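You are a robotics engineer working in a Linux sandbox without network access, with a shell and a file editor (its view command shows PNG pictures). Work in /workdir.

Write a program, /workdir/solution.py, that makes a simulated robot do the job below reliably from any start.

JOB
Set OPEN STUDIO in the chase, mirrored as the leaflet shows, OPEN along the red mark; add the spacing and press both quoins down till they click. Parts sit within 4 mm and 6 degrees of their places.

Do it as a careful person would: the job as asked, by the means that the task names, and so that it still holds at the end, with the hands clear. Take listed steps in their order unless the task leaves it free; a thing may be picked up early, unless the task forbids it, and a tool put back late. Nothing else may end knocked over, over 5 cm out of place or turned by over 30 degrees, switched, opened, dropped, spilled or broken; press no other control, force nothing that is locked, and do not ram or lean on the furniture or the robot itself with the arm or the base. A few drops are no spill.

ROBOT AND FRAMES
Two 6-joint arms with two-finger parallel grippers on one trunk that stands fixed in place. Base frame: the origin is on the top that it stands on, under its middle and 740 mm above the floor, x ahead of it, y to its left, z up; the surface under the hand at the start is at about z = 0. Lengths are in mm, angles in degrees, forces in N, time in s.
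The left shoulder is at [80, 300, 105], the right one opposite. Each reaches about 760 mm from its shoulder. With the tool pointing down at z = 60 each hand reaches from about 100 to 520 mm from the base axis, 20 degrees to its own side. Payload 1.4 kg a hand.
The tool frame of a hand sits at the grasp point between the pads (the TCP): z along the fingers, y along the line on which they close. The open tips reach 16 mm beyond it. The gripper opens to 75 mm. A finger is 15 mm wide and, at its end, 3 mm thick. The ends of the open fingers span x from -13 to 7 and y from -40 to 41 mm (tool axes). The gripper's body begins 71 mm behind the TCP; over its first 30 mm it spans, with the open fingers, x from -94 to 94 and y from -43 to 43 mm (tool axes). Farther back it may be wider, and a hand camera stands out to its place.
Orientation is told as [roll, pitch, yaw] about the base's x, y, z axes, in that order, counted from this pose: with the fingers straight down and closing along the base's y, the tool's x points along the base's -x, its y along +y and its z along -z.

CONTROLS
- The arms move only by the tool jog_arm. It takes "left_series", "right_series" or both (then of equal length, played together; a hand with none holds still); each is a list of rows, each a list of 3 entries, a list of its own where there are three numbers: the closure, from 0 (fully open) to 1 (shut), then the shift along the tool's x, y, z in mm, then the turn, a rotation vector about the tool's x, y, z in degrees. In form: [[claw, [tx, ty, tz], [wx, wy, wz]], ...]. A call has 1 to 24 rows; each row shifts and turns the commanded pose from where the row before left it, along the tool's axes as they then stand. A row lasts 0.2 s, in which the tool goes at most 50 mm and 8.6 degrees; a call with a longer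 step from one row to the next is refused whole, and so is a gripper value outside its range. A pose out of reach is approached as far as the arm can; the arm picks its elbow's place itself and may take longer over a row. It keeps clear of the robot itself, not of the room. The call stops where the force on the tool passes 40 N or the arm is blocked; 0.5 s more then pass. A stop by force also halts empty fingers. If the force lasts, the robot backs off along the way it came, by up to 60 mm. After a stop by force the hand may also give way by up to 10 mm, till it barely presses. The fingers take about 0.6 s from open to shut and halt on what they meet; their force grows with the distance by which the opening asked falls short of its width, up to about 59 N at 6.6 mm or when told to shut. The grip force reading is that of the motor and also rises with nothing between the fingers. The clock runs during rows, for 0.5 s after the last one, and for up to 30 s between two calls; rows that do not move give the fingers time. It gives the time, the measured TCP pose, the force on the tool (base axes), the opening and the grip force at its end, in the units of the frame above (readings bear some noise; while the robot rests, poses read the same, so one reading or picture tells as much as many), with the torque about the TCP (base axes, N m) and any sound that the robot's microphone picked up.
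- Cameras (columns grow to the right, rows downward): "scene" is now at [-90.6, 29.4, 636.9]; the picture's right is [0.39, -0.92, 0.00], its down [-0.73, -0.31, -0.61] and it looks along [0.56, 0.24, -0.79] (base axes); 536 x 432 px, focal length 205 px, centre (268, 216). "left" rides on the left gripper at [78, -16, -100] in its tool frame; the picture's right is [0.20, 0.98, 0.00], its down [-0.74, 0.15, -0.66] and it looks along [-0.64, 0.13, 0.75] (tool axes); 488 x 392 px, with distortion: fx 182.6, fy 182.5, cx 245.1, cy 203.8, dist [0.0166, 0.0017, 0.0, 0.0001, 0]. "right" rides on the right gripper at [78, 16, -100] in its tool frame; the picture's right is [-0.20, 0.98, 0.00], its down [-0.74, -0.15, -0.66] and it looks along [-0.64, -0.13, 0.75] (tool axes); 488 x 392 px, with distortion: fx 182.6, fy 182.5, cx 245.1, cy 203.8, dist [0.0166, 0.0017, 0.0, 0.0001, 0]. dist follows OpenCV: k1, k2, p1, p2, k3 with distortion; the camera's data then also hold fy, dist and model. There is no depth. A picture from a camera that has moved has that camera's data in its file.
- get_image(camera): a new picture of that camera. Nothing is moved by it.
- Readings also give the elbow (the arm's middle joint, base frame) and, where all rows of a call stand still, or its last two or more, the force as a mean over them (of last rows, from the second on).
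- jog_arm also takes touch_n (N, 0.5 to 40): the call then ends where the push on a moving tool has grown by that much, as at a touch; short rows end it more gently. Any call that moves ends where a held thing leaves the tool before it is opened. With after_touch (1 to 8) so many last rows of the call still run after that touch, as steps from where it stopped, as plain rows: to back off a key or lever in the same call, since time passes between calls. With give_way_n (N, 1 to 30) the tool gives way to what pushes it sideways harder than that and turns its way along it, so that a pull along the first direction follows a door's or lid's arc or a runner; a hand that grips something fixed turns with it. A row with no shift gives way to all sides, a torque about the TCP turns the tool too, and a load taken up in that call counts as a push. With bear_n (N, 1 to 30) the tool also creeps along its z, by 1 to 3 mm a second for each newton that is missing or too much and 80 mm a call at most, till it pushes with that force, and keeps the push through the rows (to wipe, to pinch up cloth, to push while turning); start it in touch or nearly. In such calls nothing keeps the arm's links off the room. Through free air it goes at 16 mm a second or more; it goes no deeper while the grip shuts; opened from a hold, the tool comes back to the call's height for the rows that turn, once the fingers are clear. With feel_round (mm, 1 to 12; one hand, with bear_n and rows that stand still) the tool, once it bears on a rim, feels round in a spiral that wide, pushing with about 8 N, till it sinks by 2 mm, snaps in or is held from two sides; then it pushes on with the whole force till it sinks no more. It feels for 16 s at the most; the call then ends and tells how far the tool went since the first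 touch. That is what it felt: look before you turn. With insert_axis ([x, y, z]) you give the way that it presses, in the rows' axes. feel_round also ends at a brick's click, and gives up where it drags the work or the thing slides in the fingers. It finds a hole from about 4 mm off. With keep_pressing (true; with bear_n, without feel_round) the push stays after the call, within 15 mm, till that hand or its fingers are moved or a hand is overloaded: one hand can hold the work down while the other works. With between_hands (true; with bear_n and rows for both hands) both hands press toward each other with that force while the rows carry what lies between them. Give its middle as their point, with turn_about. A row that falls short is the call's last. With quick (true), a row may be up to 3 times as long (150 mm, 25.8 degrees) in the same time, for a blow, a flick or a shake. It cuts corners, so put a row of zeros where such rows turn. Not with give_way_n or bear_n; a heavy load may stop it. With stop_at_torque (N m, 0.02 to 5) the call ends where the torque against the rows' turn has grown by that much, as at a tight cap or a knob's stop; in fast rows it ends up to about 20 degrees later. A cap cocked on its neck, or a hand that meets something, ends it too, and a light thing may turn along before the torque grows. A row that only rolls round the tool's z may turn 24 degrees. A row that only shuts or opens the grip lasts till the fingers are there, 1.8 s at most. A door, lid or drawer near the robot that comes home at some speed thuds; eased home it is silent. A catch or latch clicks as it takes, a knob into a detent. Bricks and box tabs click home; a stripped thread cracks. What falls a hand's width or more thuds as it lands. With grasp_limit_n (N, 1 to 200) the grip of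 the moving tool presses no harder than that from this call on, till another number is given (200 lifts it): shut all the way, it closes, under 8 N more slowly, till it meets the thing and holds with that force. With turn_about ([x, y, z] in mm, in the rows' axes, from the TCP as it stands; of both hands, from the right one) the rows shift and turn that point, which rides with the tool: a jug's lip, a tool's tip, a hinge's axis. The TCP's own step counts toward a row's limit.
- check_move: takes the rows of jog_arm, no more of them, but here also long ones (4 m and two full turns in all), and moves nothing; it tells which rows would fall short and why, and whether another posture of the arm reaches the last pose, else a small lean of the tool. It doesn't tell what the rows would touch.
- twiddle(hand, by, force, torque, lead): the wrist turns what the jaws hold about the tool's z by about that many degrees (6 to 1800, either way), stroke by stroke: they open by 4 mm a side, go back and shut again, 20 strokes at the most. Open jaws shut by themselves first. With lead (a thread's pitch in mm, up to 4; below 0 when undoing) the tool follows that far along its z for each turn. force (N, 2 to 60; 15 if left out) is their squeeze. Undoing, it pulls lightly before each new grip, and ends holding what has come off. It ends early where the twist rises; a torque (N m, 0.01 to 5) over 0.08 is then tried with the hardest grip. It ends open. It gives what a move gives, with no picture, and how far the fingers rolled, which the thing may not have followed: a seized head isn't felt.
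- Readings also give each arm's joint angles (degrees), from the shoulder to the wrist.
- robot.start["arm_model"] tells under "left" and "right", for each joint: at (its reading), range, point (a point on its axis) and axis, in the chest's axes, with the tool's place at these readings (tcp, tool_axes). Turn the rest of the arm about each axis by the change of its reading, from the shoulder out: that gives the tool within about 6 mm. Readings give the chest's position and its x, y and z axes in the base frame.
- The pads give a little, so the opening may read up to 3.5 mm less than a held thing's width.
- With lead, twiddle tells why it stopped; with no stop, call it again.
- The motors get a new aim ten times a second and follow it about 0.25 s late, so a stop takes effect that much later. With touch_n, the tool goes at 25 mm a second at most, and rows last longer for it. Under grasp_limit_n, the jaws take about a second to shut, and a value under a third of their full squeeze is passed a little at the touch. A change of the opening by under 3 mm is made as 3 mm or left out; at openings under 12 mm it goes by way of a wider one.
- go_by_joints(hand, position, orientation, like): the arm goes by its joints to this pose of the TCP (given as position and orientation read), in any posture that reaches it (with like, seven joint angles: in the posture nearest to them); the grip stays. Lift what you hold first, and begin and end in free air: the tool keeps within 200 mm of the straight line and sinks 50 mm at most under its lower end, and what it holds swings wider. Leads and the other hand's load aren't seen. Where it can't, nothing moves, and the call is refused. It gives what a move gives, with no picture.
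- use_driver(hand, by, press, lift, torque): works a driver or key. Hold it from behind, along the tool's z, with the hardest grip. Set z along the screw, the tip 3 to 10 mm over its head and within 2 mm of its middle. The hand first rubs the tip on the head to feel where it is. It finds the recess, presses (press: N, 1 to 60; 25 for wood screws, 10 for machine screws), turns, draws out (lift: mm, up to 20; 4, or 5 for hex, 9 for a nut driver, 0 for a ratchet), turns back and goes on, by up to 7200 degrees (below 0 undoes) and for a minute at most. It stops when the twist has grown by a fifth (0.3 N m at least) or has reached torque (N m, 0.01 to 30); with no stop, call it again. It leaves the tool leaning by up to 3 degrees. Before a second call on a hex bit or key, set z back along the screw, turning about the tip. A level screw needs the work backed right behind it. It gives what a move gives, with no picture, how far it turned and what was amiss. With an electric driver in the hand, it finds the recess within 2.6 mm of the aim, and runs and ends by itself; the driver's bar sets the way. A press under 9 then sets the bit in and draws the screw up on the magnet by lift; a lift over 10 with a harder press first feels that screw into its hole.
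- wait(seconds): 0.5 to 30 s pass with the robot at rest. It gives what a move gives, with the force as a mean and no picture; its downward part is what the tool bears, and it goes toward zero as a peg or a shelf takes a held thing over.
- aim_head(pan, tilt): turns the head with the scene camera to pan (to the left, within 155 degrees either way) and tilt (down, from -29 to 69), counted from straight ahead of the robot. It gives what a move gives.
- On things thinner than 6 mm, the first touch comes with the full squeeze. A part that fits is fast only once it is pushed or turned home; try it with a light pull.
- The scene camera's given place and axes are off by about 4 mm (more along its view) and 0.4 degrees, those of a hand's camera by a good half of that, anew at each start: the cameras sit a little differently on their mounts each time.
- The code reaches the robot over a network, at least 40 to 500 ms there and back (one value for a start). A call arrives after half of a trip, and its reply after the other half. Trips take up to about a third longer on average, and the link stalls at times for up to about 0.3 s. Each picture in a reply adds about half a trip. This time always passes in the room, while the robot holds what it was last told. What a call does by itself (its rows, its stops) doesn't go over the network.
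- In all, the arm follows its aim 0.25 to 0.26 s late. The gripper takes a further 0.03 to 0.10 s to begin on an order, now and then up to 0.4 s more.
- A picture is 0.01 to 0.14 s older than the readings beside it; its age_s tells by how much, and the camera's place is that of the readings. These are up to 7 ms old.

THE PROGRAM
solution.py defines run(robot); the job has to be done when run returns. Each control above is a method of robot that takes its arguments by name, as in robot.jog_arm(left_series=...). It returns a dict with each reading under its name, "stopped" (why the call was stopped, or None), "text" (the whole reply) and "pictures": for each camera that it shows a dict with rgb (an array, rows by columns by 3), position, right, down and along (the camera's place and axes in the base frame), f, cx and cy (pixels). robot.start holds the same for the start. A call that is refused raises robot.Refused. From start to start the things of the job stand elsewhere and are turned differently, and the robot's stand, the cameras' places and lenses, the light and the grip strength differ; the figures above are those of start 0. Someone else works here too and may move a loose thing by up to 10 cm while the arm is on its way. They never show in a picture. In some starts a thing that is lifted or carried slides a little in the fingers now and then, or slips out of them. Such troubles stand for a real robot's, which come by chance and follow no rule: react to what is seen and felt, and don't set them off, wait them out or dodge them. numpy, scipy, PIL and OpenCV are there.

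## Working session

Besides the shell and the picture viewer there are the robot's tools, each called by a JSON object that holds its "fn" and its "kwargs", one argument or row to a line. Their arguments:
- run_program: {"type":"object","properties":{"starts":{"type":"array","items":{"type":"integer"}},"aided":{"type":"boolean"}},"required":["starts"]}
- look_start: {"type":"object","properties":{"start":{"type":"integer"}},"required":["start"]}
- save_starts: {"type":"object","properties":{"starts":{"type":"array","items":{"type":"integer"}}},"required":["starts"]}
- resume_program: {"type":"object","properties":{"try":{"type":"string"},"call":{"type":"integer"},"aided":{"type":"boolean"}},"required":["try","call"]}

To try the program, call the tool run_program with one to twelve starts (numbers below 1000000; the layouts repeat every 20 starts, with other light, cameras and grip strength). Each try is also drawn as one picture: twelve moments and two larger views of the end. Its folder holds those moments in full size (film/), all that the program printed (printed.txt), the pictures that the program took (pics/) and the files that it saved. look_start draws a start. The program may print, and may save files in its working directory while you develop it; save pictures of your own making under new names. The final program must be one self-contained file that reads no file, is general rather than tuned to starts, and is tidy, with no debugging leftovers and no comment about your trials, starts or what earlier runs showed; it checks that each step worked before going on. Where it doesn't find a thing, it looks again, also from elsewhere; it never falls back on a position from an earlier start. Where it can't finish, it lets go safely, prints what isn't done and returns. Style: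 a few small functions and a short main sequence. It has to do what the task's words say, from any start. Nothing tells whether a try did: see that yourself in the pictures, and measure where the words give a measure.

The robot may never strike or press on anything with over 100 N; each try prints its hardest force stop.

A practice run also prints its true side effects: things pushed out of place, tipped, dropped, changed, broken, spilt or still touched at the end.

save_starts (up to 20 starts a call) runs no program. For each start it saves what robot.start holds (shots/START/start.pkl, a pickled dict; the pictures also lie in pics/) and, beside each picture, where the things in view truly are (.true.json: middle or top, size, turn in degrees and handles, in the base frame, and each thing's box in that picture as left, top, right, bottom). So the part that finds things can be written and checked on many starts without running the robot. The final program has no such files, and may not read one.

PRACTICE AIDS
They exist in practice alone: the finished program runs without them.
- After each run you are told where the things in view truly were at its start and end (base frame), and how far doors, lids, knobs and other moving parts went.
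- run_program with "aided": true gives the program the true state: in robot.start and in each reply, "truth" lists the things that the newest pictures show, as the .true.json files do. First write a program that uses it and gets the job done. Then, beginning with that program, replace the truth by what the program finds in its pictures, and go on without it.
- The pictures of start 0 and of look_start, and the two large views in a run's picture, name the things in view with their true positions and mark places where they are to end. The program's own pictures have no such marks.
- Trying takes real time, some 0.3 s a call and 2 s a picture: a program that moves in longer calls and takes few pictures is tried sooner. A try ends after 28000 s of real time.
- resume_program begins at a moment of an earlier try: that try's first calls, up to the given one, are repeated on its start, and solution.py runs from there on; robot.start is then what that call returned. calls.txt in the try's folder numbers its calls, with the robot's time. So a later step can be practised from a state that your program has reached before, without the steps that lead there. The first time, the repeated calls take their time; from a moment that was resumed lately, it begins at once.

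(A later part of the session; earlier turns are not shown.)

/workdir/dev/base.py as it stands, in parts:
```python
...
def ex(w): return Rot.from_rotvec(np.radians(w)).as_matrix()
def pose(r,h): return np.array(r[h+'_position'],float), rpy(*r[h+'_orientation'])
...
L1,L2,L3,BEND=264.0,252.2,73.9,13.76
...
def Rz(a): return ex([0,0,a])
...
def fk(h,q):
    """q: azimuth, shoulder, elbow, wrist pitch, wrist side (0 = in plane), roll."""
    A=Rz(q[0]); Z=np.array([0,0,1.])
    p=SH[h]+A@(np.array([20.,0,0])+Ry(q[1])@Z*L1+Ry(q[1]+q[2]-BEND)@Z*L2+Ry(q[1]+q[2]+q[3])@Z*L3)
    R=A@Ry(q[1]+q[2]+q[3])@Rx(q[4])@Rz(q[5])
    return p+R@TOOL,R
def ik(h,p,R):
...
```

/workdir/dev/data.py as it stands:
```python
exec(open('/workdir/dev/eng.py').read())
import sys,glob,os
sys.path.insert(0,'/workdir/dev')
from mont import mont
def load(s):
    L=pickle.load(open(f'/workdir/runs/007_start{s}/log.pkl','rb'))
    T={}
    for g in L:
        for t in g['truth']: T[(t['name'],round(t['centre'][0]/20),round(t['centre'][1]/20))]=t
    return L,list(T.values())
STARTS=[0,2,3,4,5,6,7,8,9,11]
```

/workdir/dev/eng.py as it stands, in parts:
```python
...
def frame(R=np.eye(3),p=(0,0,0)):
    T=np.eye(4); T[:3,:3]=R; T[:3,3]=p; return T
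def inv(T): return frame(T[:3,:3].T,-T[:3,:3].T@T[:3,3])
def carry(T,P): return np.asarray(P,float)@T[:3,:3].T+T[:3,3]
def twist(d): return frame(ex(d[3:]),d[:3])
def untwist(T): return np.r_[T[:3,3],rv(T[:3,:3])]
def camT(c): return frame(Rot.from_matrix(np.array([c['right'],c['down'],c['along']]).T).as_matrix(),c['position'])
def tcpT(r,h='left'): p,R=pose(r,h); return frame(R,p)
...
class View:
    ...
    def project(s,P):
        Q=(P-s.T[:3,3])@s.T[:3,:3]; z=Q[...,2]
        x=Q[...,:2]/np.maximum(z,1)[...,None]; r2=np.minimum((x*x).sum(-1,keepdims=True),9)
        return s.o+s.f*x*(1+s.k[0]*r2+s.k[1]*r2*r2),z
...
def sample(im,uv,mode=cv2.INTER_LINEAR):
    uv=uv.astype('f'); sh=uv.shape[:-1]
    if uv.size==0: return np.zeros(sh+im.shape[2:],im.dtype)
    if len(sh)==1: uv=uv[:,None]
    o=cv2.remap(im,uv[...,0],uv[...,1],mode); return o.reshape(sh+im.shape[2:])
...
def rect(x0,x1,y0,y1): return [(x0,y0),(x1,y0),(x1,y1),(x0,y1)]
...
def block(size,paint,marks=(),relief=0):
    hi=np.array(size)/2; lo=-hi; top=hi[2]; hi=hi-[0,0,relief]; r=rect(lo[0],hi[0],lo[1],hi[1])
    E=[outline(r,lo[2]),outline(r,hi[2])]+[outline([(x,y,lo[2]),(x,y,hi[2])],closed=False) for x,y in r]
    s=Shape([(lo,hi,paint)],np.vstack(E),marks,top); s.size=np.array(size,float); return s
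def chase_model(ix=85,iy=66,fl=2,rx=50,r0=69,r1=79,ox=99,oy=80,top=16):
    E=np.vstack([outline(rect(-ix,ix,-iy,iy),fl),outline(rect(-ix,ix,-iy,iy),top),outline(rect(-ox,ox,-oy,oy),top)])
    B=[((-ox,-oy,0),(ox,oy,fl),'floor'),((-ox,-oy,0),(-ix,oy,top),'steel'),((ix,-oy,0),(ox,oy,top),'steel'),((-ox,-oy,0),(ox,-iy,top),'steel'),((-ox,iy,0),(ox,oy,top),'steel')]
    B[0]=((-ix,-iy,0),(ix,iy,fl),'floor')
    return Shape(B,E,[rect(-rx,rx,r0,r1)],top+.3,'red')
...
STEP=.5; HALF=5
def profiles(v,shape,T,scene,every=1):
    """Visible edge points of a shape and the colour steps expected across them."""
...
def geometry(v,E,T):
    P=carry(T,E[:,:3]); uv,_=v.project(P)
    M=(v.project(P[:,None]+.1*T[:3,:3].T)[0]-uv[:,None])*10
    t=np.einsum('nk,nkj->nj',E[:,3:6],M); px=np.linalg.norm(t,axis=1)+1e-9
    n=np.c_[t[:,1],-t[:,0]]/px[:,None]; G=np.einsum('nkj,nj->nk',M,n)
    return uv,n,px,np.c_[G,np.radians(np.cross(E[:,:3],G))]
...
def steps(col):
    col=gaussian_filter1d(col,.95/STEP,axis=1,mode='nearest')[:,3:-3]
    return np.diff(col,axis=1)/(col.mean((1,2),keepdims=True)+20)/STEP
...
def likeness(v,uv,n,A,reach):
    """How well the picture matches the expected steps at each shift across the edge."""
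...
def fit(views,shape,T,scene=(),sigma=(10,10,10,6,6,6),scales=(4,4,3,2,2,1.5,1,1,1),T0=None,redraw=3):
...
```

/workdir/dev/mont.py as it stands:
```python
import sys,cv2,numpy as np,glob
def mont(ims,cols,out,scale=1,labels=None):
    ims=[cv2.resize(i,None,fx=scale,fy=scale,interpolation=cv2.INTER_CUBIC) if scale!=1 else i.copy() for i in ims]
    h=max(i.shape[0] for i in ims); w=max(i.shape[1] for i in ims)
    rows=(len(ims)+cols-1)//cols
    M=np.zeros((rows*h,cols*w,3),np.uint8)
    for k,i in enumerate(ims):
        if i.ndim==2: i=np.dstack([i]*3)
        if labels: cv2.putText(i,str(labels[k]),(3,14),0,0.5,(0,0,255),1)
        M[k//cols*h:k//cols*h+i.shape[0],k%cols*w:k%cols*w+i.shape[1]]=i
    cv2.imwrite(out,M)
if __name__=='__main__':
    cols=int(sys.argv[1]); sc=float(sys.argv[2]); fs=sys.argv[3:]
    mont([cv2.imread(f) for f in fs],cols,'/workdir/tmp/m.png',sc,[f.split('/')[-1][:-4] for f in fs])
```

View /workdir/tmp/m.png

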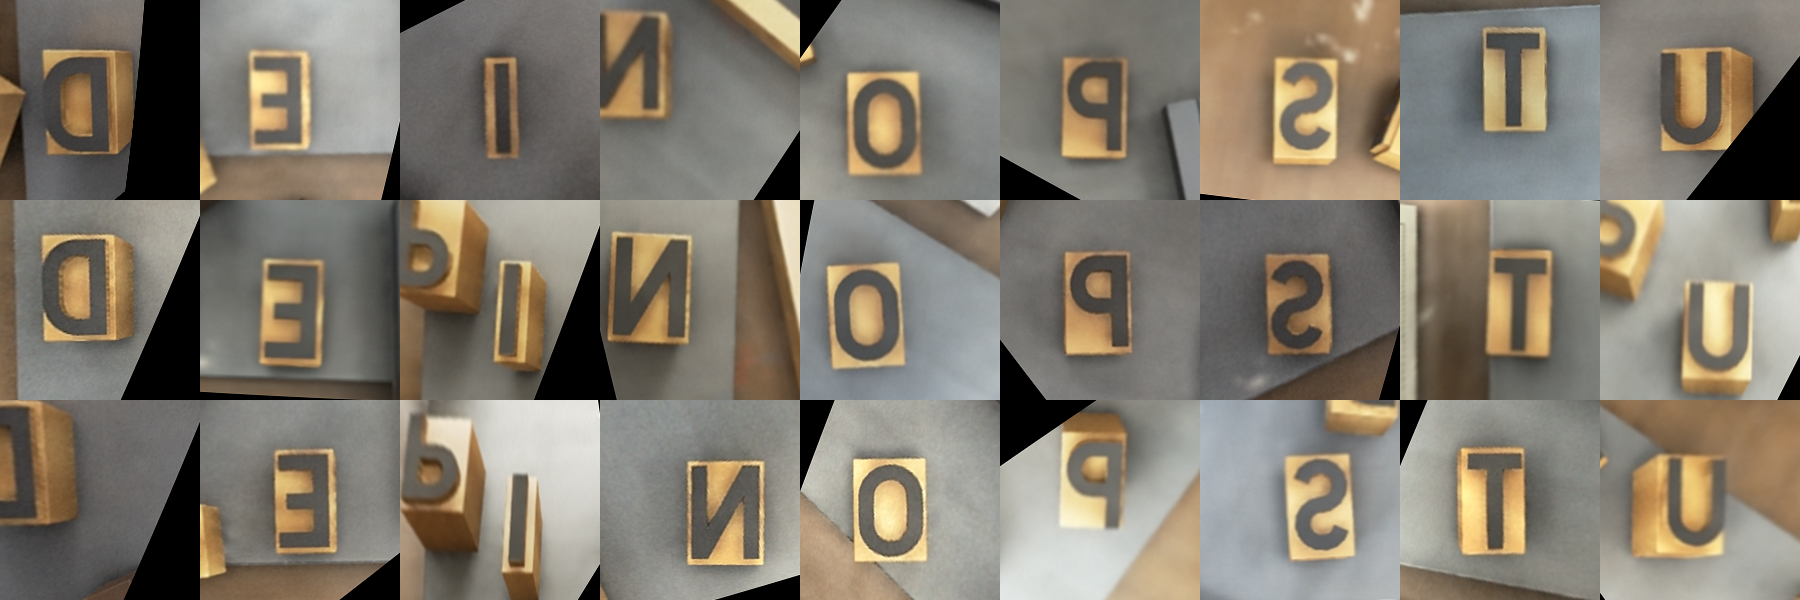

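```bash
cd /workdir; cat > dev/parts.py <<'E'
def arc(x,y,a,b,t0,t1,n=9,e=1):
    t=np.radians(np.linspace(t0,t1,n)); return list(zip(x+a*np.sign(np.cos(t))*np.abs(np.cos(t))**e,y+b*np.sign(np.sin(t))*np.abs(np.sin(t))**e))
GL={'I':[rect(-3.5,3.5,-19,19)],
'T':[[(-10.5,19),(10.5,19),(10.5,12.7),(3.4,12.7),(3.4,-19),(-3.4,-19),(-3.4,12.7),(-10.5,12.7)]],
'E':[[(-10,19),(10,19),(10,12.7),(-3.3,12.7),(-3.3,3.5),(8,3.5),(8,-2.8),(-3.3,-2.8),(-3.3,-12.7),(10,-12.7),(10,-19),(-10,-19)]],
'N':[[(-13.5,19),(-6.5,19),(7,-6),(7,19),(13.5,19),(13.5,-19),(6.5,-19),(-7,6),(-7,-19),(-13.5,-19)]],
'O':[arc(0,0,13,19,0,345,24,.85),arc(0,0,6.3,12.7,0,340,18,.85)],
'D':[[(-12,-19),(-12,19)]+arc(-2,0,14,19,90,-90,13,.85),[(-5.3,-12.7),(-5.3,12.7)]+arc(-2,0,7.3,12.7,90,-90,11,.85)],
'P':[[(-4.8,-4),(-4.8,-19),(-11.5,-19),(-11.5,19)]+arc(0,7.5,11.5,11.5,90,-90),[(-4.8,2.3),(-4.8,12.7)]+arc(0,7.5,5,5.2,90,-90,7)],
'U':[[(-12.5,19)]+arc(0,-7,12.5,12,180,360)+[(12.5,19),(5.8,19)]+arc(0,-7,5.8,5.7,360,180,7)+[(-5.8,19)]],
'S':[arc(0,8.2,11,10.8,20,250,11)+arc(0,-8.2,4.4,4.5,70,-160,8)+arc(0,-8.2,11,10.8,-160,70,11)+arc(0,8.2,4.4,4.5,250,20,8)]}
WID=dict(O=30,P=27,E=24,N=31,S=26,T=25,U=29,D=28,I=13)
KINDS={k:block((WID[k],42,23),'wood',[[(-x,y) for x,y in m] for m in GL[k]],2) for k in GL}
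KINDS.update(blank=block((20,42,18),'blank'),reglet=block((153,13,18),'reglet'),blue=block((153,17,18),'blue'),long=block((110,16,21),'brass',relief=1),short=block((16,85,21),'brass',relief=1),chase=chase_model())
def kind(t):
    n=t['name']
    if 'letter' in n: return n.split()[1].upper()
    for k in ('blank','reglet','blue','long','short','chase'):
        if k in n: return k
def truthT(t):
    c=np.array(t['centre'],float)
    if kind(t)=='chase': c[2]-=8
    return frame(Rz(t['yaw']),c)
def pull(v,E,A,T,sc):
    uv,n,px,J=geometry(v,E,T)
    S,offs,clear=likeness(v,uv,n,A,2.5*sc)
    w=np.maximum(S,0)**6*np.exp(-.5*(offs/sc)**2)+1e-9
    d=(w*offs).sum(1)/w.sum(1); st=np.maximum((w*S).sum(1)/w.sum(1),0)
    wt=st**2/(1+(d/(.6*sc))**2)*np.minimum(px,1)
    return J.T@(J*wt[:,None]),J.T@(wt*d)*1.2,(S[:,len(offs)//2]*np.minimum(px,1)).sum(),(clear*np.minimum(px,1)).sum()
def adj(T):
    """twist in the parent frame -> twist in T's frame"""
    R,p=T[:3,:3],T[:3,3]; A=np.zeros((6,6)); A[:3,:3]=A[3:,3:]=R.T; A[:3,3:]=np.radians(R.T@np.cross(np.eye(3),p).T); return A
def fitcam(v,objs,extra,scales=(4,4,3,3,2,2,1.5,1.5,1,1,1,1),sigma=(10,10,10,6,6,6)):
    T0=v.T; W=np.diag(1/np.square(np.array(sigma,float)))
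    for it,sc in enumerate(scales):
        if it%3==0:
            prof=[]
            for i,(s,T) in enumerate(objs):
                E,c,f=profiles(v,s,T,objs[:i]+objs[i+1:]+extra)
                if len(E)>3: prof.append((E,steps(c),T))
        H=np.zeros((6,6)); b=np.zeros(6); good=tot=0
        for E,A,T in prof:
            h,g,a,t=pull(v,E,A,T,sc); M=-adj(inv(v.T)@T); H+=M.T@h@M; b+=M.T@g; good+=a; tot+=t
        v.T=v.T@twist(np.linalg.solve(H/sc**2+W,b/sc**2-W@untwist(inv(T0)@v.T)))
    return H,good/(tot+3),tot
def coarsecam(v,objs,extra,rng=30,span=7,step=.6):
    Ss=[];Gs=[]
    for i,(s,T) in enumerate(objs):
        E,c,f=profiles(v,s,T,objs[:i]+objs[i+1:]+extra,2)
        if len(E)<3: continue
        uv,n,px,J=geometry(v,E,T); S,offs,_=likeness(v,uv,n,steps(c),rng)
        Ss.append(cv2.dilate(np.maximum(S,0).astype('f')**2,np.ones((1,7)))*np.minimum(px,1)[:,None]); Gs.append((J@-adj(inv(v.T)@T))[:,3:])
    if not Ss: return
    S=np.vstack(Ss); G=np.vstack(Gs)
    g=np.stack(np.meshgrid(*[np.arange(-span,span+.1,step)]*3),-1).reshape(-1,3)
    sc=S[np.arange(len(S))[None],np.clip(((g@G.T-offs[0])/STEP).round().astype(int),0,len(offs)-1)].sum(1)
    v.T=v.T@twist(np.r_[0,0,0,g[sc.argmax()]])
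E
sed -i "2i exec(open('/workdir/dev/parts.py').read())" dev/data.py
cat > tmp/c2.py <<'E'
exec(open('/workdir/dev/data.py').read())
from multiprocessing import Pool
def job(s):
    L,T=load(s); out={}
    for i,g in enumerate(L):
        if i<2: continue
        TT={(t['name'],round(t['centre'][0]/20),round(t['centre'][1]/20)):t for t in T if 'reglet' not in t['name'] or s!=8}
        objs=[(KINDS[kind(t)],truthT(t)) for t in TT.values() if kind(t) and t['tilt']==0]
        v=View(g['pictures']['left'],tool=tcpT(g),opening=g['left_gripper_width']); T0=v.T
        coarsecam(v,objs,ROOM); H,sc,n=fitcam(v,objs,ROOM)
        out[i]=(v.T,H,sc,n)
    return out
if __name__=='__main__':
    t=time.time()
    with Pool(2) as p: R=dict(zip(STARTS,p.map(job,STARTS)))
    pickle.dump(R,open('tmp/cams.pkl','wb')); print(time.time()-t)
    for s in STARTS: print(s,' '.join('%d'%(100*o[2]) for o in R[s].values()))
    np.set_printoptions(precision=1,suppress=True,linewidth=150)
    for s in (0,2):
        L,T=load(s)
        for i,o in R[s].items():
            g=L[i]; tc=tcpT(g); true=o[0]@inv(camT(g['pictures']['left']))@tc
            print(s,i,'%.2f %4d'%(o[2],o[3]),true[:3,3]-tc[:3,3],untwist(inv(tc)@true)[3:],np.array(g['left_joint angles']).round().astype(int))
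E
OMP_NUM_THREADS=1 OPENBLAS_NUM_THREADS=1 python tmp/c2.py
```

```text
32.2642023563385
0 56 62 64 76 64 62 57 54 57 11 -1 22 42 56 58 62 55 67 62 50 52 31 51 37 70
2 9 67 72 78 63 69 60 56 56 53 63 55 47 61 62 55 55 65 10 63 58 50 60 12 75 31
3 65 64 67 75 56 62 50 59 67 55 5 54 6 55 56 52 64 63 59 72 62 60 48
4 67 61 66 69 67 60 54 62 62 57 51 63 59 61 62 65 61 66 63 44 69 54
5 61 67 69 69 62 69 58 65 61 69 65 54 59 62 70 57 59 70 69 73 60 60 36 61
6 61 66 76 75 71 70 58 58 69 58 47 44 12 58 59 58 58 74 37 43 62 45 75 40
7 62 66 65 65 59 58 57 58 63 52 64 64 64 55 57 57 54 65 61 66 56 56 47
8 64 70 72 79 66 62 59 55 66 60 56 63 50 60 60 63 56 67 56 63 63 67 84 78 53
9 56 57 64 50 69 75 63 52 60 59 61 53 59 45 57 56 58 76 60 77 56 70 61 61
11 63 65 63 73 34 58 57 61 60 61 61 61 58 59 59 54 66 60 65 68 62 53 67 57 69
0 2 0.56  802 [  1.9 -16.1   3.8] [ 0.7  5.4 -0. ] [-40   8   0  93  80  90   0]
0 3 0.62 1441 [-4.   1.1  2.4] [0.4 4.4 0.1] [ 0  0  0 98 81 90  0]
0 4 0.64 1974 [ 1.8 15.3  3.1] [-0.5  5.1  0.1] [40  0  0 98 81 90  0]
0 5 0.76 1255 [14.1 25.1  0.7] [-0.7  5.5  0.4] [ 75   0   0 101  79  90   0]
0 6 0.65 1279 [12.6 22.7 -1.3] [-1.1  6.   0.3] [72 30  0 67 82 90  0]
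0 7 0.63 1352 [ 3.3 18.4  2.3] [-0.6  4.9  0.3] [45 30  0 67 82 90  0]
0 8 0.57 1549 [-2.5 10.1  4.4] [-0.1  4.8  0.3] [20 30  0 68 82 90  0]
0 9 0.54 1069 [-5.1 -2.2  4.4] [-0.   4.6  0.2] [-5 30  0 68 82 90  0]
0 10 0.57  802 [ -1.9 -13.7   6.8] [-0.2  4.8 -0. ] [-30  30   0  66  83  90   0]
0 11 0.11  175 [-6.6  3.6 -5.4] [-3.8  3.7  0.3] [-25  51   0  34  76  90   0]
0 12 -0.02  179 [ 6.  -9.6 -0.9] [ 9.5 -2.1 -1.9] [-10  56   0  28  70  90   0]
0 13 0.22  169 [ -5.8   4.5 -13.8] [ 1.   4.3 -0.5] [ 4 57  0 28 71 90  0]
0 14 0.43 1612 [26.7  0.4 20.9] [-0.4 -2.6  0.5] [ 27  14   0  90  76  90 -38]
0 15 0.57 1880 [-2.1  7.5  2.3] [ 2.   3.9 -0.5] [ 11  16   0  89  74  77 -25]
0 16 0.59 1665 [ 1.5 12.4  1.9] [3.1 3.9 0.3] [ 28   0   0 110  70  94 -42]
0 17 0.62 1422 [-1.   2.2  0. ] [-4.5 -0.6 -0.3] [ 15  -8   0 116  74  82  97]
0 18 0.55  903 [-1.9 -4.9  6. ] [-3.2  2.1 -0. ] [-5 13  0 99 82 86 57]
0 19 0.67  941 [-3.2  7.5  2.3] [-3.5  3.3  0.1] [21 42  0 60 78 90 41]
0 20 0.62  861 [-3.5 -5.6  3.9] [0.2 5.4 0.2] [-14  37   0  68  76  90   6]
0 21 0.51  594 [ 1.1  6.2 -0.7] [3.7 4.1 0.4] [ 77  34   0  72  74  90 -65]
0 22 0.52 1115 [-1.  -1.1  0.9] [4.7 1.3 0.2] [ -7   9   0 108  63  90 -71]
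0 23 0.32   77 [-2.4 -5.9 -8.5] [3.9 3.4 0. ] [-9 49  0 49 47 90 -2]
0 24 0.51  742 [ -0.3 -16.2   3.2] [-0.9  5.6  0.1] [-35  26   0  84  67  90  13]
0 25 0.38  755 [-6.8 -0.6 -0.5] [3.4 4.8 0.2] [ 79   6   0 108  65  90 -37]
0 26 0.71  933 [ 7.5 21.8  0.6] [-5.1  3.3  0.5] [ 62  -1   0 117  64  90  54]
2 2 0.09  947 [ 10.5  10.6 -14.6] [ 6.8 -1.4 -1.3] [-40   7   0  94  79  90   0]
2 3 0.67 1091 [ 3.2  3.  -2.2] [-0.1 -3.6 -2.5] [ 0  0  0 99 81 90  0]
2 4 0.72 1483 [-1.4 -7.3 -2.8] [-0.5 -3.5 -2.5] [40  0  0 99 81 90 -1]
2 5 0.79  700 [ -9.4 -11.8  -3.3] [-0.4 -2.9 -2.5] [ 75   0   0 101  79  90   0]
2 6 0.64  525 [-10.7 -11.2  -5. ] [-0.4 -3.3 -2.1] [72 30  0 68 82 90  0]
2 7 0.69 1019 [-3.2 -8.6 -3.5] [-0.6 -3.3 -2.6] [45 30  0 68 82 90  0]
2 8 0.61 1221 [ 1.  -3.5 -4. ] [-0.5 -3.8 -2.6] [20 30  0 68 82 90  0]
2 9 0.56 1244 [ 2.2  2.8 -1.4] [-0.1 -3.4 -2.4] [-5 30  0 67 83 90  0]
2 10 0.56  948 [ 2.3  9.9 -4.8] [ 0.8 -3.4 -2.3] [-30  30   0  68  82  90   0]
2 11 0.53  274 [ 2.6  9.  -0.5] [ 0.7 -2.1 -2.8] [-25  52   0  31  78  90   0]
2 12 0.64  484 [1.  4.6 2. ] [ 1.2 -1.5 -3.3] [-10  57   0  25  73  90   0]
2 13 0.55  571 [-1.9  0.3  2.8] [ 0.8 -3.2 -2.4] [ 4 58  0 23 73 90  0]
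2 14 0.48  878 [ -5.2   1.4 -10.8] [-0.4 -1.8 -2.3] [18 18  0 95 76 83  0]
2 15 0.62  912 [-2.6 -7.1  1.3] [-3.5 -1.8 -2.3] [ 24  -8   0 122  53  82 -68]
2 16 0.62 1188 [ 0.   2.7 -3.1] [ 3.3 -1.6 -2.7] [ 9 16  0 87 84 96 67]
2 17 0.55 1144 [-1.1  2.4 -1.4] [ 3.2 -0.8 -2.6] [ 17   1   0 112  68  92  88]
2 18 0.55  859 [ 1.7 -0.7 -5.3] [ 1.4 -3.6 -2.7] [20 28  0 82 76 92 37]
2 19 0.66 1344 [ 1.  -3.2 -0.9] [-3.  -1.6 -2.3] [  1  22   0  90  68  90 -73]
2 20 0.10  358 [ 3.4  6.8 -3.9] [ 0.3  4.2 -2.4] [ 79  42   0  58  79  90 -54]
2 21 0.64  950 [-0.6 -5.9 -1.3] [-3.1 -1.1 -2.6] [ 13  30   0  77  72  90 -75]
2 22 0.59  456 [2.3 3.1 1.9] [ 0.4 -2.9 -2.8] [-15  52   0  41  64  91 -17]
2 23 0.50  641 [ 3.2  7.7 -2.4] [-0.1 -3.1 -2. ] [-24  24   0  88  68  90 -16]
2 24 0.60  478 [-12.4 -10.2  -6.5] [-3.4 -2.5 -2.1] [ 82 -18   0 131  67  90 -52]
2 25 0.12  283 [ 1.2 -2.9 -4.2] [ 1.   2.7 -4.3] [ 80  45   0  54  74  90 -10]
2 26 0.75  793 [-5.8 -9.8 -3.7] [-0.2 -3.4 -2.1] [ 60   8   0 106  65  90   2]
2 27 0.31  351 [-0.7 11.7 -3.5] [ 2.1 -0.8 -2.6] [-27  43   0  55  81  90  53]
```

```bash
cd /workdir; cat > tmp/c3.py <<'E'
exec(open('/workdir/dev/data.py').read())
from scipy.optimize import least_squares
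np.set_printoptions(precision=1,suppress=True,linewidth=170)
R=pickle.load(open('tmp/cams.pkl','rb'))
def torque(q):
    a,b,c=np.radians([q[1],q[1]+q[2]-BEND,q[1]+q[2]+q[3]])
    return np.array([np.sin(a),np.sin(b),np.sin(c)])
def model(x,q,mount,sg,mode):
    dq=x[:6].copy()
    if 's' in mode:
        t=torque(q); dq[1]+=x[15]*(t[0]+.6*(t[1]-1)); dq[2]+=x[16]*(t[1]-1); dq[3]+=x[17]*t[2]
    if 'b' in mode: dq+=x[18:24]*sg
    if 'g' in mode: dq+=x[24:30]*(q-[0,20,90,75,0,0])/100
    p,Rr=fk('left',q+dq)
    return frame(ex([x[30],x[31],0]) if 't' in mode else np.eye(3),x[6:9])@frame(Rr,p)@mount@twist(x[9:15])
sig=np.r_[[3]*6,[20]*3,[2.5]*3,[.3]*3,[2]*3,[1]*6,[2]*6,1,1]
for mode in ['','s','b','g','t','sbgt']:
  print('mode',mode)
  for s in STARTS:
    L,T=load(s); D=[]; qp=ik('left',*pose(L[0],'left'))
    for i,o in R[s].items():
        g=L[i]; q=ik('left',*pose(g,'left')); sg=np.sign(q-qp)*(np.abs(q-qp)>.5); qp=q
        if o[2]>.52 and o[3]>400:
            C=np.linalg.inv(o[1]+np.eye(6)*1e-3)*4+np.diag([.3**2]*3+[.15**2]*3)
            D.append((q,inv(tcpT(g))@camT(g['pictures']['left']),sg,o[0],np.linalg.cholesky(np.linalg.inv(C)).T))
    err=lambda x:[untwist(inv(Tm)@model(x,q,m,sg,mode)) for q,m,sg,Tm,W in D]
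    f=lambda x:np.r_[np.concatenate([d[4]@e for d,e in zip(D,err(x))]),x/sig]
    r=least_squares(f,np.zeros(32),loss='soft_l1'); e=np.array(err(r.x)); x=r.x
    ex_={'':x[:15],'s':x[15:18],'b':x[18:24],'g':x[24:30],'t':x[30:],'sbgt':x[15:]}[mode]
    print('%2d %2d cost %3.0f'%(s,len(D),r.cost),'mad',(np.median(np.abs(e),0)*1.5*[1,1,1,10,10,10]),ex_)
E
OMP_NUM_THREADS=1 OPENBLAS_NUM_THREADS=1 python tmp/c3.py
```

```text
mode 
 0 17 cost  83 mad [1.5 1.1 0.8 4.  6.1 3.2] [-0.1 -0.4  0.4  5.  -0.   0.1 21.  -0.3 -5.3  1.6 -0.3 -4.  -0.1  0.  -0. ]
 2 19 cost  65 mad [1.1 1.3 0.9 4.2 2.9 3.3] [ -0.5  -0.2  -0.4  -2.4  -0.2  -2.9 -12.6   3.9  -8.9   1.7   4.8  -0.5  -0.6   0.   -0.1]
 3 18 cost 132 mad [2.3 2.7 1.2 7.8 6.6 3.2] [ -1.1   0.1  -2.5   5.8  -2.8   0.1  14.3  -2.6 -22.3   1.    6.4  -7.7  -0.1  -0.3  -0.3]
 4 19 cost  94 mad [1.1 1.6 1.2 5.8 3.6 3.3] [  0.1  -0.8  -0.3  -2.7   0.8   0.7 -13.1   1.  -10.7  -1.2   2.8  -8.5   0.    0.    0.1]
 5 20 cost  73 mad [1.4 1.5 0.7 2.9 3.5 3. ] [-0.5 -0.4 -0.2  0.4 -1.6  0.3  1.3 -0.6 -5.  -0.1  0.8 -0.7 -0.1  0.   0. ]
 6 16 cost  70 mad [2.3 1.7 1.3 3.7 4.3 4. ] [ -0.4  -0.6  -0.7  -3.1  -0.2   2.8 -16.4   2.4  -5.7   2.5  -1.5  -5.2  -0.1   0.   -0. ]
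 7 20 cost 104 mad [1.  2.3 0.6 4.3 2.8 2.6] [  0.1  -0.4  -0.7   3.4   0.8   0.4   9.4   1.4 -12.6   1.1   4.4  -4.6  -0.4  -0.1  -0.1]
 8 22 cost  84 mad [2.  1.9 1.1 5.1 3.5 2.7] [-0.1 -0.5  0.3 -2.2 -0.2 -1.2 -9.3  0.3 -3.   1.4  3.9 -6.3 -0.1 -0.1 -0.2]
 9 17 cost 139 mad [1.1 2.  2.1 6.3 4.1 3.2] [  0.5  -1.3   1.2  -3.4   1.   -1.4 -10.7   0.6  -3.7   0.3   4.4   0.6  -0.1  -0.1  -0.2]
11 20 cost 167 mad [2.6 2.3 0.7 6.4 4.9 3. ] [  0.3  -0.7  -1.2   4.4   0.8   0.5  12.6   0.6 -20.1   2.    4.2  -7.   -0.5   0.1  -0. ]
mode s
 0 17 cost  80 mad [1.4 1.1 0.6 4.2 6.1 3.3] [ 0.1 -1.4  1.8]
 2 19 cost  55 mad [1.3 0.9 1.2 3.6 3.8 2.9] [ 0.4 -3.2  0.6]
 3 18 cost 100 mad [2.1 2.2 1.1 5.5 6.4 3.6] [  0.6 -24.7   1.3]
 4 19 cost  93 mad [1.1 1.8 1.  6.2 2.6 2.7] [ 0.2 -0.3  0.4]
 5 20 cost  71 mad [1.2 1.5 0.8 2.9 3.5 2.9] [ 0.1 -2.9  0.8]
 6 16 cost  67 mad [2.3 1.8 1.2 5.6 4.3 4.1] [ 0.4 -0.7  1.5]
 7 20 cost  91 mad [1.1 2.  0.8 4.2 2.9 2.7] [  0.4 -21.    1.4]
 8 22 cost  73 mad [1.8 1.6 0.8 5.6 3.8 2.6] [ 0.3 -2.6  2. ]
 9 17 cost 137 mad [1.1 2.1 1.8 5.2 3.9 3.5] [ 0.2 -0.1  0.3]
11 20 cost 153 mad [2.6 2.1 1.  6.3 4.4 3.7] [  0.2 -23.    0.8]
mode b
 0 17 cost  74 mad [1.5 1.  0.8 3.6 5.1 4.6] [ 0.   0.1  0.1 -0.1  0.  -0.2]
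 2 19 cost  56 mad [1.1 1.5 1.  3.9 2.7 3.2] [-0.   0.1  0.  -0.1 -0.1 -0.2]
 3 18 cost 122 mad [2.  2.8 1.4 7.7 5.5 3.8] [-0.1  0.1 -0.  -0.2  0.1 -0. ]
 4 19 cost  89 mad [1.5 1.7 1.  5.4 2.9 2.9] [-0.1  0.1  0.1 -0.   0.1 -0.1]
 5 20 cost  70 mad [1.2 1.5 0.7 2.8 3.4 2.9] [-0.   0.  -0.  -0.1  0.   0. ]
 6 16 cost  65 mad [2.2 1.9 1.1 4.4 5.5 4.1] [-0.1  0.   0.   0.  -0.1 -0.1]
 7 20 cost  96 mad [1.1 2.7 0.6 4.2 2.4 2.5] [-0.1  0.1  0.1 -0.1  0.  -0.1]
 8 22 cost  76 mad [1.6 1.8 0.8 4.8 3.2 3. ] [-0.1  0.1  0.  -0.1 -0.1 -0.1]
 9 17 cost 129 mad [0.9 1.3 1.1 4.9 3.9 3.7] [-0.   0.3  0.1 -0.  -0.1 -0.1]
11 20 cost 162 mad [2.2 2.  0.5 5.6 4.2 4.3] [-0.1 -0.1 -0.1 -0.1  0.1 -0. ]
mode g
 0 17 cost  79 mad [1.8 1.  0.7 3.6 6.  2.6] [ 0.4  0.5 -0.3 -2.2 -0.2 -0.1]
 2 19 cost  55 mad [1.3 1.3 1.1 4.2 4.4 1.7] [ 0.4  1.  -0.  -0.8  0.5 -0. ]
 3 18 cost 118 mad [1.9 2.4 1.1 5.4 7.5 2.5] [ 0.5  1.4 -0.1 -1.6 -0.6 -0.2]
 4 19 cost  86 mad [1.5 1.8 0.9 5.8 4.3 2.1] [ 0.5  0.7  0.2 -0.3 -0.4 -0.5]
 5 20 cost  71 mad [1.5 1.4 0.7 2.7 4.1 2.2] [ 0.3  0.4 -0.  -0.5 -0.5 -0.1]
 6 16 cost  68 mad [2.4 2.  1.3 4.9 5.1 4.1] [-0.   0.5  0.1 -1.2 -0.6 -0.4]
 7 20 cost  99 mad [1.1 2.3 0.8 5.  2.8 2.6] [ 0.1  0.7  0.3 -1.8 -0.2 -0.2]
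 8 22 cost  75 mad [2.  2.  1.1 5.  4.  1.9] [ 0.2  0.8 -0.1 -2.5  0.6 -0.1]
 9 17 cost 133 mad [1.1 1.8 1.6 4.7 3.5 3. ] [ 0.5  1.1  0.4 -0.8 -0.3 -0.1]
11 20 cost 161 mad [2.9 2.7 0.8 6.7 4.9 2.6] [ 0.1  0.4 -0.2 -1.7  2.5 -0. ]
mode t
 0 17 cost  46 mad [1.3 1.2 1.  3.3 2.6 2. ] [-0.  -1.1]
 2 19 cost  55 mad [1.  0.9 0.8 3.6 2.8 1.6] [-0.1 -0.6]
 3 18 cost 109 mad [1.4 2.2 0.6 6.8 2.7 1.5] [-0.  -0.9]
 4 19 cost  60 mad [0.6 1.4 0.8 2.4 2.6 1.5] [ 0.1 -0.9]
 5 20 cost  44 mad [0.6 1.3 0.3 2.8 1.9 1.5] [-0.1 -1. ]
 6 16 cost  53 mad [0.7 1.5 1.1 3.4 2.2 1.4] [-0.3 -0.9]
 7 20 cost  87 mad [1.3 1.7 0.6 4.3 1.5 1.3] [-0.1 -0.7]
 8 22 cost  66 mad [0.9 1.7 1.3 3.8 1.9 2.2] [-0.1 -0.9]
 9 17 cost  89 mad [0.8 2.  0.9 5.  3.8 1.1] [ 0.3 -1.1]
11 20 cost 113 mad [2.2 1.8 0.7 5.4 3.7 2.1] [ 0.1 -1.5]
mode sbgt
 0 17 cost  35 mad [1.2 1.2 0.8 4.5 3.  0.8] [ 0.1 -0.6  1.3 -0.   0.   0.  -0.1  0.1 -0.2  0.2  0.2 -0.3  0.4 -1.5  0.1 -0.  -1.1]
 2 19 cost  38 mad [0.8 0.9 1.  2.8 3.  1.2] [ 0.3 -2.4  1.  -0.  -0.  -0.  -0.1 -0.1 -0.1  0.1  0.5  0.1  1.   0.8  0.   0.1 -0.5]
 3 18 cost  66 mad [1.  1.4 0.6 3.5 2.6 1. ] [ -1.  -22.4   1.9  -0.1   0.1   0.1  -0.1  -0.    0.    0.    2.2  -0.4   1.4  -1.4  -0.1  -0.1  -0.9]
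 4 19 cost  49 mad [1.  1.1 0.6 2.9 2.2 1.2] [-0.8  0.3  0.4 -0.  -0.  -0.  -0.  -0.1 -0.   0.3  2.  -0.   0.3  0.1 -0.3  0.2 -0.9]
 5 20 cost  34 mad [0.7 1.3 0.3 2.4 1.7 1.5] [-0.4 -3.8  1.5 -0.1  0.   0.  -0.   0.  -0.1  0.2  1.2  0.   0.7 -1.9 -0.  -0.  -1. ]
 6 16 cost  43 mad [0.9 1.7 1.3 4.1 1.8 1.5] [ 0.7 -0.1  1.8 -0.1 -0.1 -0.   0.  -0.1 -0.1 -0.1 -0.5  0.1  0.  -0.3  0.1 -0.3 -0.9]
 7 20 cost  63 mad [1.  1.6 0.7 4.  1.5 1.2] [ -1.6 -15.1   2.   -0.1   0.1   0.1  -0.1   0.1   0.    0.1   2.7  -0.7   0.8  -1.1  -0.3  -0.   -0.7]
 8 22 cost  49 mad [0.7 1.6 0.8 4.3 1.8 2. ] [ 0.  -0.7  1.7 -0.   0.   0.1 -0.  -0.1 -0.   0.1  0.5 -0.3 -0.7 -0.7 -0.1 -0.  -0.9]
 9 17 cost  75 mad [0.8 1.9 1.  5.5 4.3 1.8] [ 0.4 -0.2 -0.2 -0.1  0.1  0.  -0.1 -0.1 -0.   0.4  0.5  0.5  0.2 -0.  -0.1  0.4 -1. ]
11 20 cost  92 mad [1.5 1.4 0.7 5.  3.3 1.4] [ -1.  -16.5   0.6  -0.1   0.   -0.   -0.    0.1  -0.   -0.2   1.6  -0.3  -1.    0.6  -0.    0.   -1.6]
```

```bash
cd /workdir; cat > tmp/c4.py <<'E'
exec(open('/workdir/dev/data.py').read())
from multiprocessing import Pool
np.set_printoptions(precision=2,suppress=True,linewidth=170)
R=pickle.load(open('tmp/cams.pkl','rb'))
def groups(k,E):
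    s=KINDS[k]; out=[]
    for e in E:
        hor=abs(e[5])<.5; ax='y' if abs(e[3])>.7 else 'x'; side=abs(e[1]) if ax=='y' else abs(e[0])
        lat=np.array([0,np.sign(e[1]),0]) if ax=='y' else np.array([np.sign(e[0]),0,0])
        if k=='chase':
            if e[2]>16.1: g='red'+ax+('%d'%round(side/5) if ax=='y' else ''); gz='redz'
            else: 
                w='floor' if e[2]<10 else 'top'; o='out' if side>(92 if ax=='x' else 73) else 'in'; g=w+o+ax; gz=w+'z'
            out.append((g,lat,gz))
        else:
            n='let' if len(k)==1 else 'quoin' if k in('long','short') else k
            if not hor: out.append((n+'vert',np.array([np.sign(e[0]),np.sign(e[1]),0]),None))
            elif s.marks and e[2]>s.hi[2]+.1: out.append((None,lat,'glyphz'))
            else: w='top' if e[2]>0 else 'bot'; out.append((n+w+(ax if n=='quoin' and k=='long' else {'x':'y','y':'x'}[ax] if n=='quoin' else ''),lat,n+w+'z' if w=='top' else None))
    return out
def job(s):
    L,T=load(s); out=[]; col={}
    for i,o in R[s].items():
        if o[2]<.52 or o[3]<600: continue
        g=L[i]; ks=[(kind(t),truthT(t)) for t in T if kind(t) and t['tilt']==0 and (kind(t)!='reglet' or s!=8)]
        objs=[(KINDS[k],M) for k,M in ks]
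        v=View(g['pictures']['left'],o[0],tool=tcpT(g),opening=g['left_gripper_width']); fitcam(v,objs,ROOM,(1.5,1,1,1,1,1))
        rows=[]
        for j,(k,M) in enumerate(ks):
            E,c,f=profiles(v,KINDS[k],M,objs[:j]+objs[j+1:]+ROOM)
            if len(E)<4: continue
            uv,n,px,J=geometry(v,E,M); S,offs,_=likeness(v,uv,n,steps(c),3.5); sc=1.5
            w=np.maximum(S,0)**6*np.exp(-.5*(offs/sc)**2)+1e-9; d=(w*offs).sum(1)/w.sum(1); st=np.maximum((w*S).sum(1)/w.sum(1),0)
            Jc=J@-adj(inv(v.T)@M); jf=((uv-v.o)*n).sum(1)/100
            for (gl,lat,gz),a,b,dd,ww,f_,s0 in zip(groups(k,E),J,Jc,d,st**2*np.minimum(px,1),jf,S[:,len(offs)//2]):
                rows.append((gl,a[:3]@lat,gz,a[2],b,dd*1.1,ww,f_,s0))
        out.append((v.T,i,rows))
    return out
if __name__=='__main__':
    with Pool(2) as p: O=p.map(job,STARTS)
    V=[r for o in O for _,_,r in o]
    names=sorted({n for r in V for x in r for n in (x[0],x[2]) if n})+['f']; ix={n:i for i,n in enumerate(names)}; N=len(names)
    H=np.eye(N)*.5; b=np.zeros(N); cnt=np.zeros(N); qual=np.zeros(N)
    for n in('topz',): H[ix[n],ix[n]]+=0
    for r in V:
        A=np.zeros((len(r),N)); C=np.array([x[4] for x in r]); d=np.array([x[5] for x in r]); w=np.array([x[6] for x in r])
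        for j,x in enumerate(r):
            if x[0]: A[j,ix[x[0]]]=x[1]; cnt[ix[x[0]]]+=1; qual[ix[x[0]]]+=x[8]
            if x[2]: A[j,ix[x[2]]]=x[3]
            A[j,-1]=x[7]
        K=np.linalg.solve(C.T@(C*w[:,None])+1e-3*np.eye(6),(C*w[:,None]).T); A=A-C@(K@A); d=d-C@(K@d)
        H+=A.T@(A*w[:,None]); b+=A.T@(w*d)
    x=np.linalg.solve(H,b); sd=np.sqrt(np.diag(np.linalg.inv(H)))
    print('; '.join('%s %.2f±%.2f q%.2f'%(n,x[i],sd[i],qual[i]/max(cnt[i],1)) for i,n in enumerate(names)))
    for s,o in zip(STARTS,O):
        for T,i,_ in o: R[s][i]=(T,)+R[s][i][1:]
    pickle.dump(R,open('tmp/cams.pkl','wb'))
E
export OMP_NUM_THREADS=1 OPENBLAS_NUM_THREADS=1; python tmp/c4.py
```

```text
blankbot 0.13±0.04 q0.72; blanktop 0.13±0.03 q0.34; blanktopz -0.83±0.06 q0.00; blankvert -0.24±0.03 q0.58; bluebot 0.32±0.03 q0.78; bluetop 0.04±0.02 q0.54; bluetopz -0.75±0.06 q0.00; bluevert -0.21±0.03 q0.63; floorinx -0.24±0.02 q0.62; flooriny -0.13±0.02 q0.63; floorz 2.06±0.05 q0.00; glyphz -1.63±0.04 q0.00; letbot 0.55±0.02 q0.55; lettop 0.07±0.01 q0.63; lettopz -1.82±0.04 q0.00; letvert -0.06±0.01 q0.44; quoinbotx 0.46±0.12 q0.60; quoinboty -0.39±0.04 q0.48; quointopx -0.02±0.07 q0.62; quointopy 0.01±0.02 q0.69; quointopz -0.68±0.08 q0.00; quoinvert -0.26±0.05 q0.53; redx 0.10±0.05 q0.63; redy14 -0.06±0.03 q0.75; redy16 -0.47±0.03 q0.64; redz -0.51±0.05 q0.00; regletbot 0.04±0.04 q0.48; reglettop -0.13±0.02 q0.70; reglettopz -0.89±0.07 q0.00; regletvert -0.24±0.05 q0.34; topinx 0.28±0.02 q0.77; topiny 0.33±0.01 q0.72; topoutx 0.63±0.02 q0.16; topouty 0.23±0.02 q0.35; topz -0.64±0.04 q0.00; f 0.10±0.03 q0.00
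```

```bash
cd /workdir; python - <<'E'
import re
s=open('dev/parts.py').read()
s=s.replace("    if kind(t)=='chase': c[2]-=8\n","    if t['tilt']==0: c[2]=t['foot_top_z'][0]+(0 if kind(t)=='chase' else t['size'][2]/2)\n")
s=s.replace("for m in GL[k]],2)","for m in GL[k]],2.4)").replace("chase_model()","chase_model(fl=4.5)")
open('dev/parts.py','w').write(s)
E
export OMP_NUM_THREADS=1 OPENBLAS_NUM_THREADS=1; python tmp/c4.py >/dev/null; python tmp/c4.py; sed -i "s/for mode in \[.*/for mode in ['','t']:/" tmp/c3.py; python tmp/c3.py
cat > tmp/c5.py <<'E'
exec(open('/workdir/dev/data.py').read())
R=pickle.load(open('tmp/cams.pkl','rb'))
acc={}
for s in STARTS:
    L,T=load(s)
    for i,o in R[s].items():
        if o[2]<.5 or o[3]<300: continue
        g=L[i]; v=View(g['pictures']['left'],o[0],tool=tcpT(g),opening=g['left_gripper_width'])
        for t in T:
            k=kind(t)
            if k and len(k)==1 and t['tilt']==0:
                M=truthT(t); c=carry(M,[0,0,11]); uv,z=v.project(c); d=np.linalg.norm(c-v.T[:3,3]); cs=(v.T[2,3]-c[2])/d
                if z>20 and 10<uv[1]<150 and 30<uv[0]<450 and cs>.8 and d<260:
                    M,_,_,sc=fit([v],KINDS[k],M,ROOM,(1,1,.5,.5,.5,1),(1.5,1,1,1))
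                    u,w=np.meshgrid(np.arange(-18,18,.125),np.arange(24,-24,-.125)); uv=v.project(carry(M,np.stack([u,w,0*u+11.3],-1)))[0]
                    im=sample(v.rgb[:,:,::-1],uv,cv2.INTER_CUBIC).astype('f'); m=(sample(v.free,uv,0)>0)[...,None]*(100/d)**4*cs**4
                    a=acc.setdefault(k,[0,1e-9]); a[0]=a[0]+im*m; a[1]=a[1]+m
ims=[]
for k in sorted(acc):
    im=np.clip((acc[k][0]/acc[k][1]-40)*1.4,0,255).astype(np.uint8)
    for m in KINDS[k].marks+[rect(-WID[k]/2,WID[k]/2,-21,21)]: cv2.polylines(im,[((np.array(m)*[1,-1]+[18,24])*8).round().astype(np.int32)],True,(0,255,0),1)
    ims.append(im)
mont(ims,5,'tmp/m.png')
E
python tmp/c5.py
```

```text
blankbot 0.25±0.04 q0.74; blanktop 0.16±0.03 q0.35; blanktopz -1.04±0.06 q0.00; blankvert -0.23±0.03 q0.58; bluebot 0.41±0.03 q0.78; bluetop 0.04±0.02 q0.54; bluetopz -0.97±0.06 q0.00; bluevert -0.23±0.03 q0.63; floorinx -0.15±0.02 q0.81; flooriny -0.03±0.02 q0.83; floorz -0.65±0.05 q0.00; glyphz -1.44±0.04 q0.00; letbot 0.46±0.02 q0.56; lettop 0.03±0.01 q0.66; lettopz -1.45±0.04 q0.00; letvert -0.08±0.01 q0.45; quoinbotx 0.37±0.12 q0.63; quoinboty -0.47±0.05 q0.46; quointopx -0.02±0.07 q0.63; quointopy 0.00±0.02 q0.69; quointopz -0.41±0.08 q0.00; quoinvert -0.32±0.05 q0.53; redx 0.12±0.05 q0.65; redy14 -0.04±0.02 q0.76; redy16 -0.45±0.03 q0.66; redz -0.79±0.05 q0.00; regletbot 0.10±0.04 q0.48; reglettop -0.14±0.02 q0.70; reglettopz -1.11±0.07 q0.00; regletvert -0.23±0.05 q0.34; topinx 0.26±0.02 q0.75; topiny 0.27±0.01 q0.72; topoutx 0.60±0.02 q0.14; topouty 0.21±0.02 q0.35; topz -0.96±0.04 q0.00; f 0.10±0.03 q0.00
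mode 
 0 17 cost  71 mad [1.1 0.9 0.8 3.7 5.6 4.5] [-0.1 -0.2  0.4  5.   0.   0.2 21.3 -0.4 -3.6  1.5 -1.  -3.6 -0.2  0.  -0. ]
 2 19 cost  59 mad [1.2 1.1 1.3 2.4 2.8 3.8] [ -0.5  -0.2  -0.6  -2.2  -0.1  -2.8 -12.4   4.   -9.    1.6   5.1  -0.5  -0.5   0.1  -0. ]
 3 18 cost 120 mad [2.1 1.4 1.1 4.3 5.5 3.6] [ -1.    0.1  -2.1   5.4  -2.6   0.2  14.5  -2.5 -19.2   0.5   5.7  -7.3  -0.1  -0.2  -0.2]
 4 19 cost  82 mad [0.6 1.5 1.5 4.4 3.  3.6] [  0.2  -0.4  -0.3  -2.8   0.7   0.7 -13.3   0.6  -8.5  -1.2   2.6  -8.6   0.   -0.    0. ]
 5 20 cost  65 mad [0.7 0.8 0.7 4.2 3.2 2.8] [-0.5 -0.2 -0.2  0.4 -1.6  0.3  1.4 -0.7 -4.7 -0.2  0.9 -0.9 -0.1 -0.   0. ]
 6 16 cost  58 mad [1.7 1.3 1.1 2.4 3.4 2.9] [ -0.4  -0.6  -0.5  -3.3  -0.1   2.8 -16.1   2.5  -4.8   2.3  -1.2  -5.1   0.    0.1   0. ]
 7 20 cost  90 mad [0.8 1.4 0.6 2.9 2.8 2.6] [  0.1  -0.2  -0.5   3.2   0.8   0.5   9.6   1.4 -10.5   1.1   4.   -4.3  -0.4  -0.1  -0.2]
 8 22 cost  66 mad [1.1 1.1 0.9 3.4 3.6 2.2] [-0.1 -0.3  0.2 -2.2 -0.1 -1.1 -9.2  0.3 -3.1  1.2  4.2 -7.  -0.1 -0.1 -0.1]
 9 17 cost 131 mad [0.9 1.  1.3 4.  3.4 3.6] [  0.4  -0.9   1.   -3.4   0.9  -1.5 -11.1   0.7  -2.    0.5   4.1   1.1  -0.1  -0.2  -0.2]
11 20 cost 158 mad [1.4 1.4 1.1 3.9 5.  3.5] [  0.4  -0.4  -1.3   4.5   0.9   0.5  12.7   0.6 -19.3   1.8   4.3  -6.9  -0.4   0.2   0.1]
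mode t
 0 17 cost  35 mad [1.  1.  0.7 1.5 1.7 1.9] [ 0. -1.]
 2 19 cost  44 mad [0.6 0.6 0.9 1.9 2.8 1.8] [-0.1 -0.7]
 3 18 cost  94 mad [1.3 1.3 0.7 3.6 2.1 1.4] [ 0.  -0.9]
 4 19 cost  44 mad [0.3 0.8 0.8 2.2 2.4 1.1] [ 0.2 -0.9]
 5 20 cost  34 mad [0.7 0.9 0.5 2.1 1.4 1.3] [-0.1 -1. ]
 6 16 cost  39 mad [1.  1.2 1.4 1.9 1.7 1.9] [-0.4 -0.8]
 7 20 cost  70 mad [1.  1.3 0.4 3.2 1.5 1.3] [-0.1 -0.7]
 8 22 cost  47 mad [0.7 1.2 0.9 3.4 1.4 1.6] [-0.  -0.9]
 9 17 cost  77 mad [1.  1.1 1.2 3.  3.3 0.6] [ 0.3 -1.2]
11 20 cost  99 mad [1.8 1.1 0.6 3.4 1.9 1.2] [ 0.  -1.6]
```

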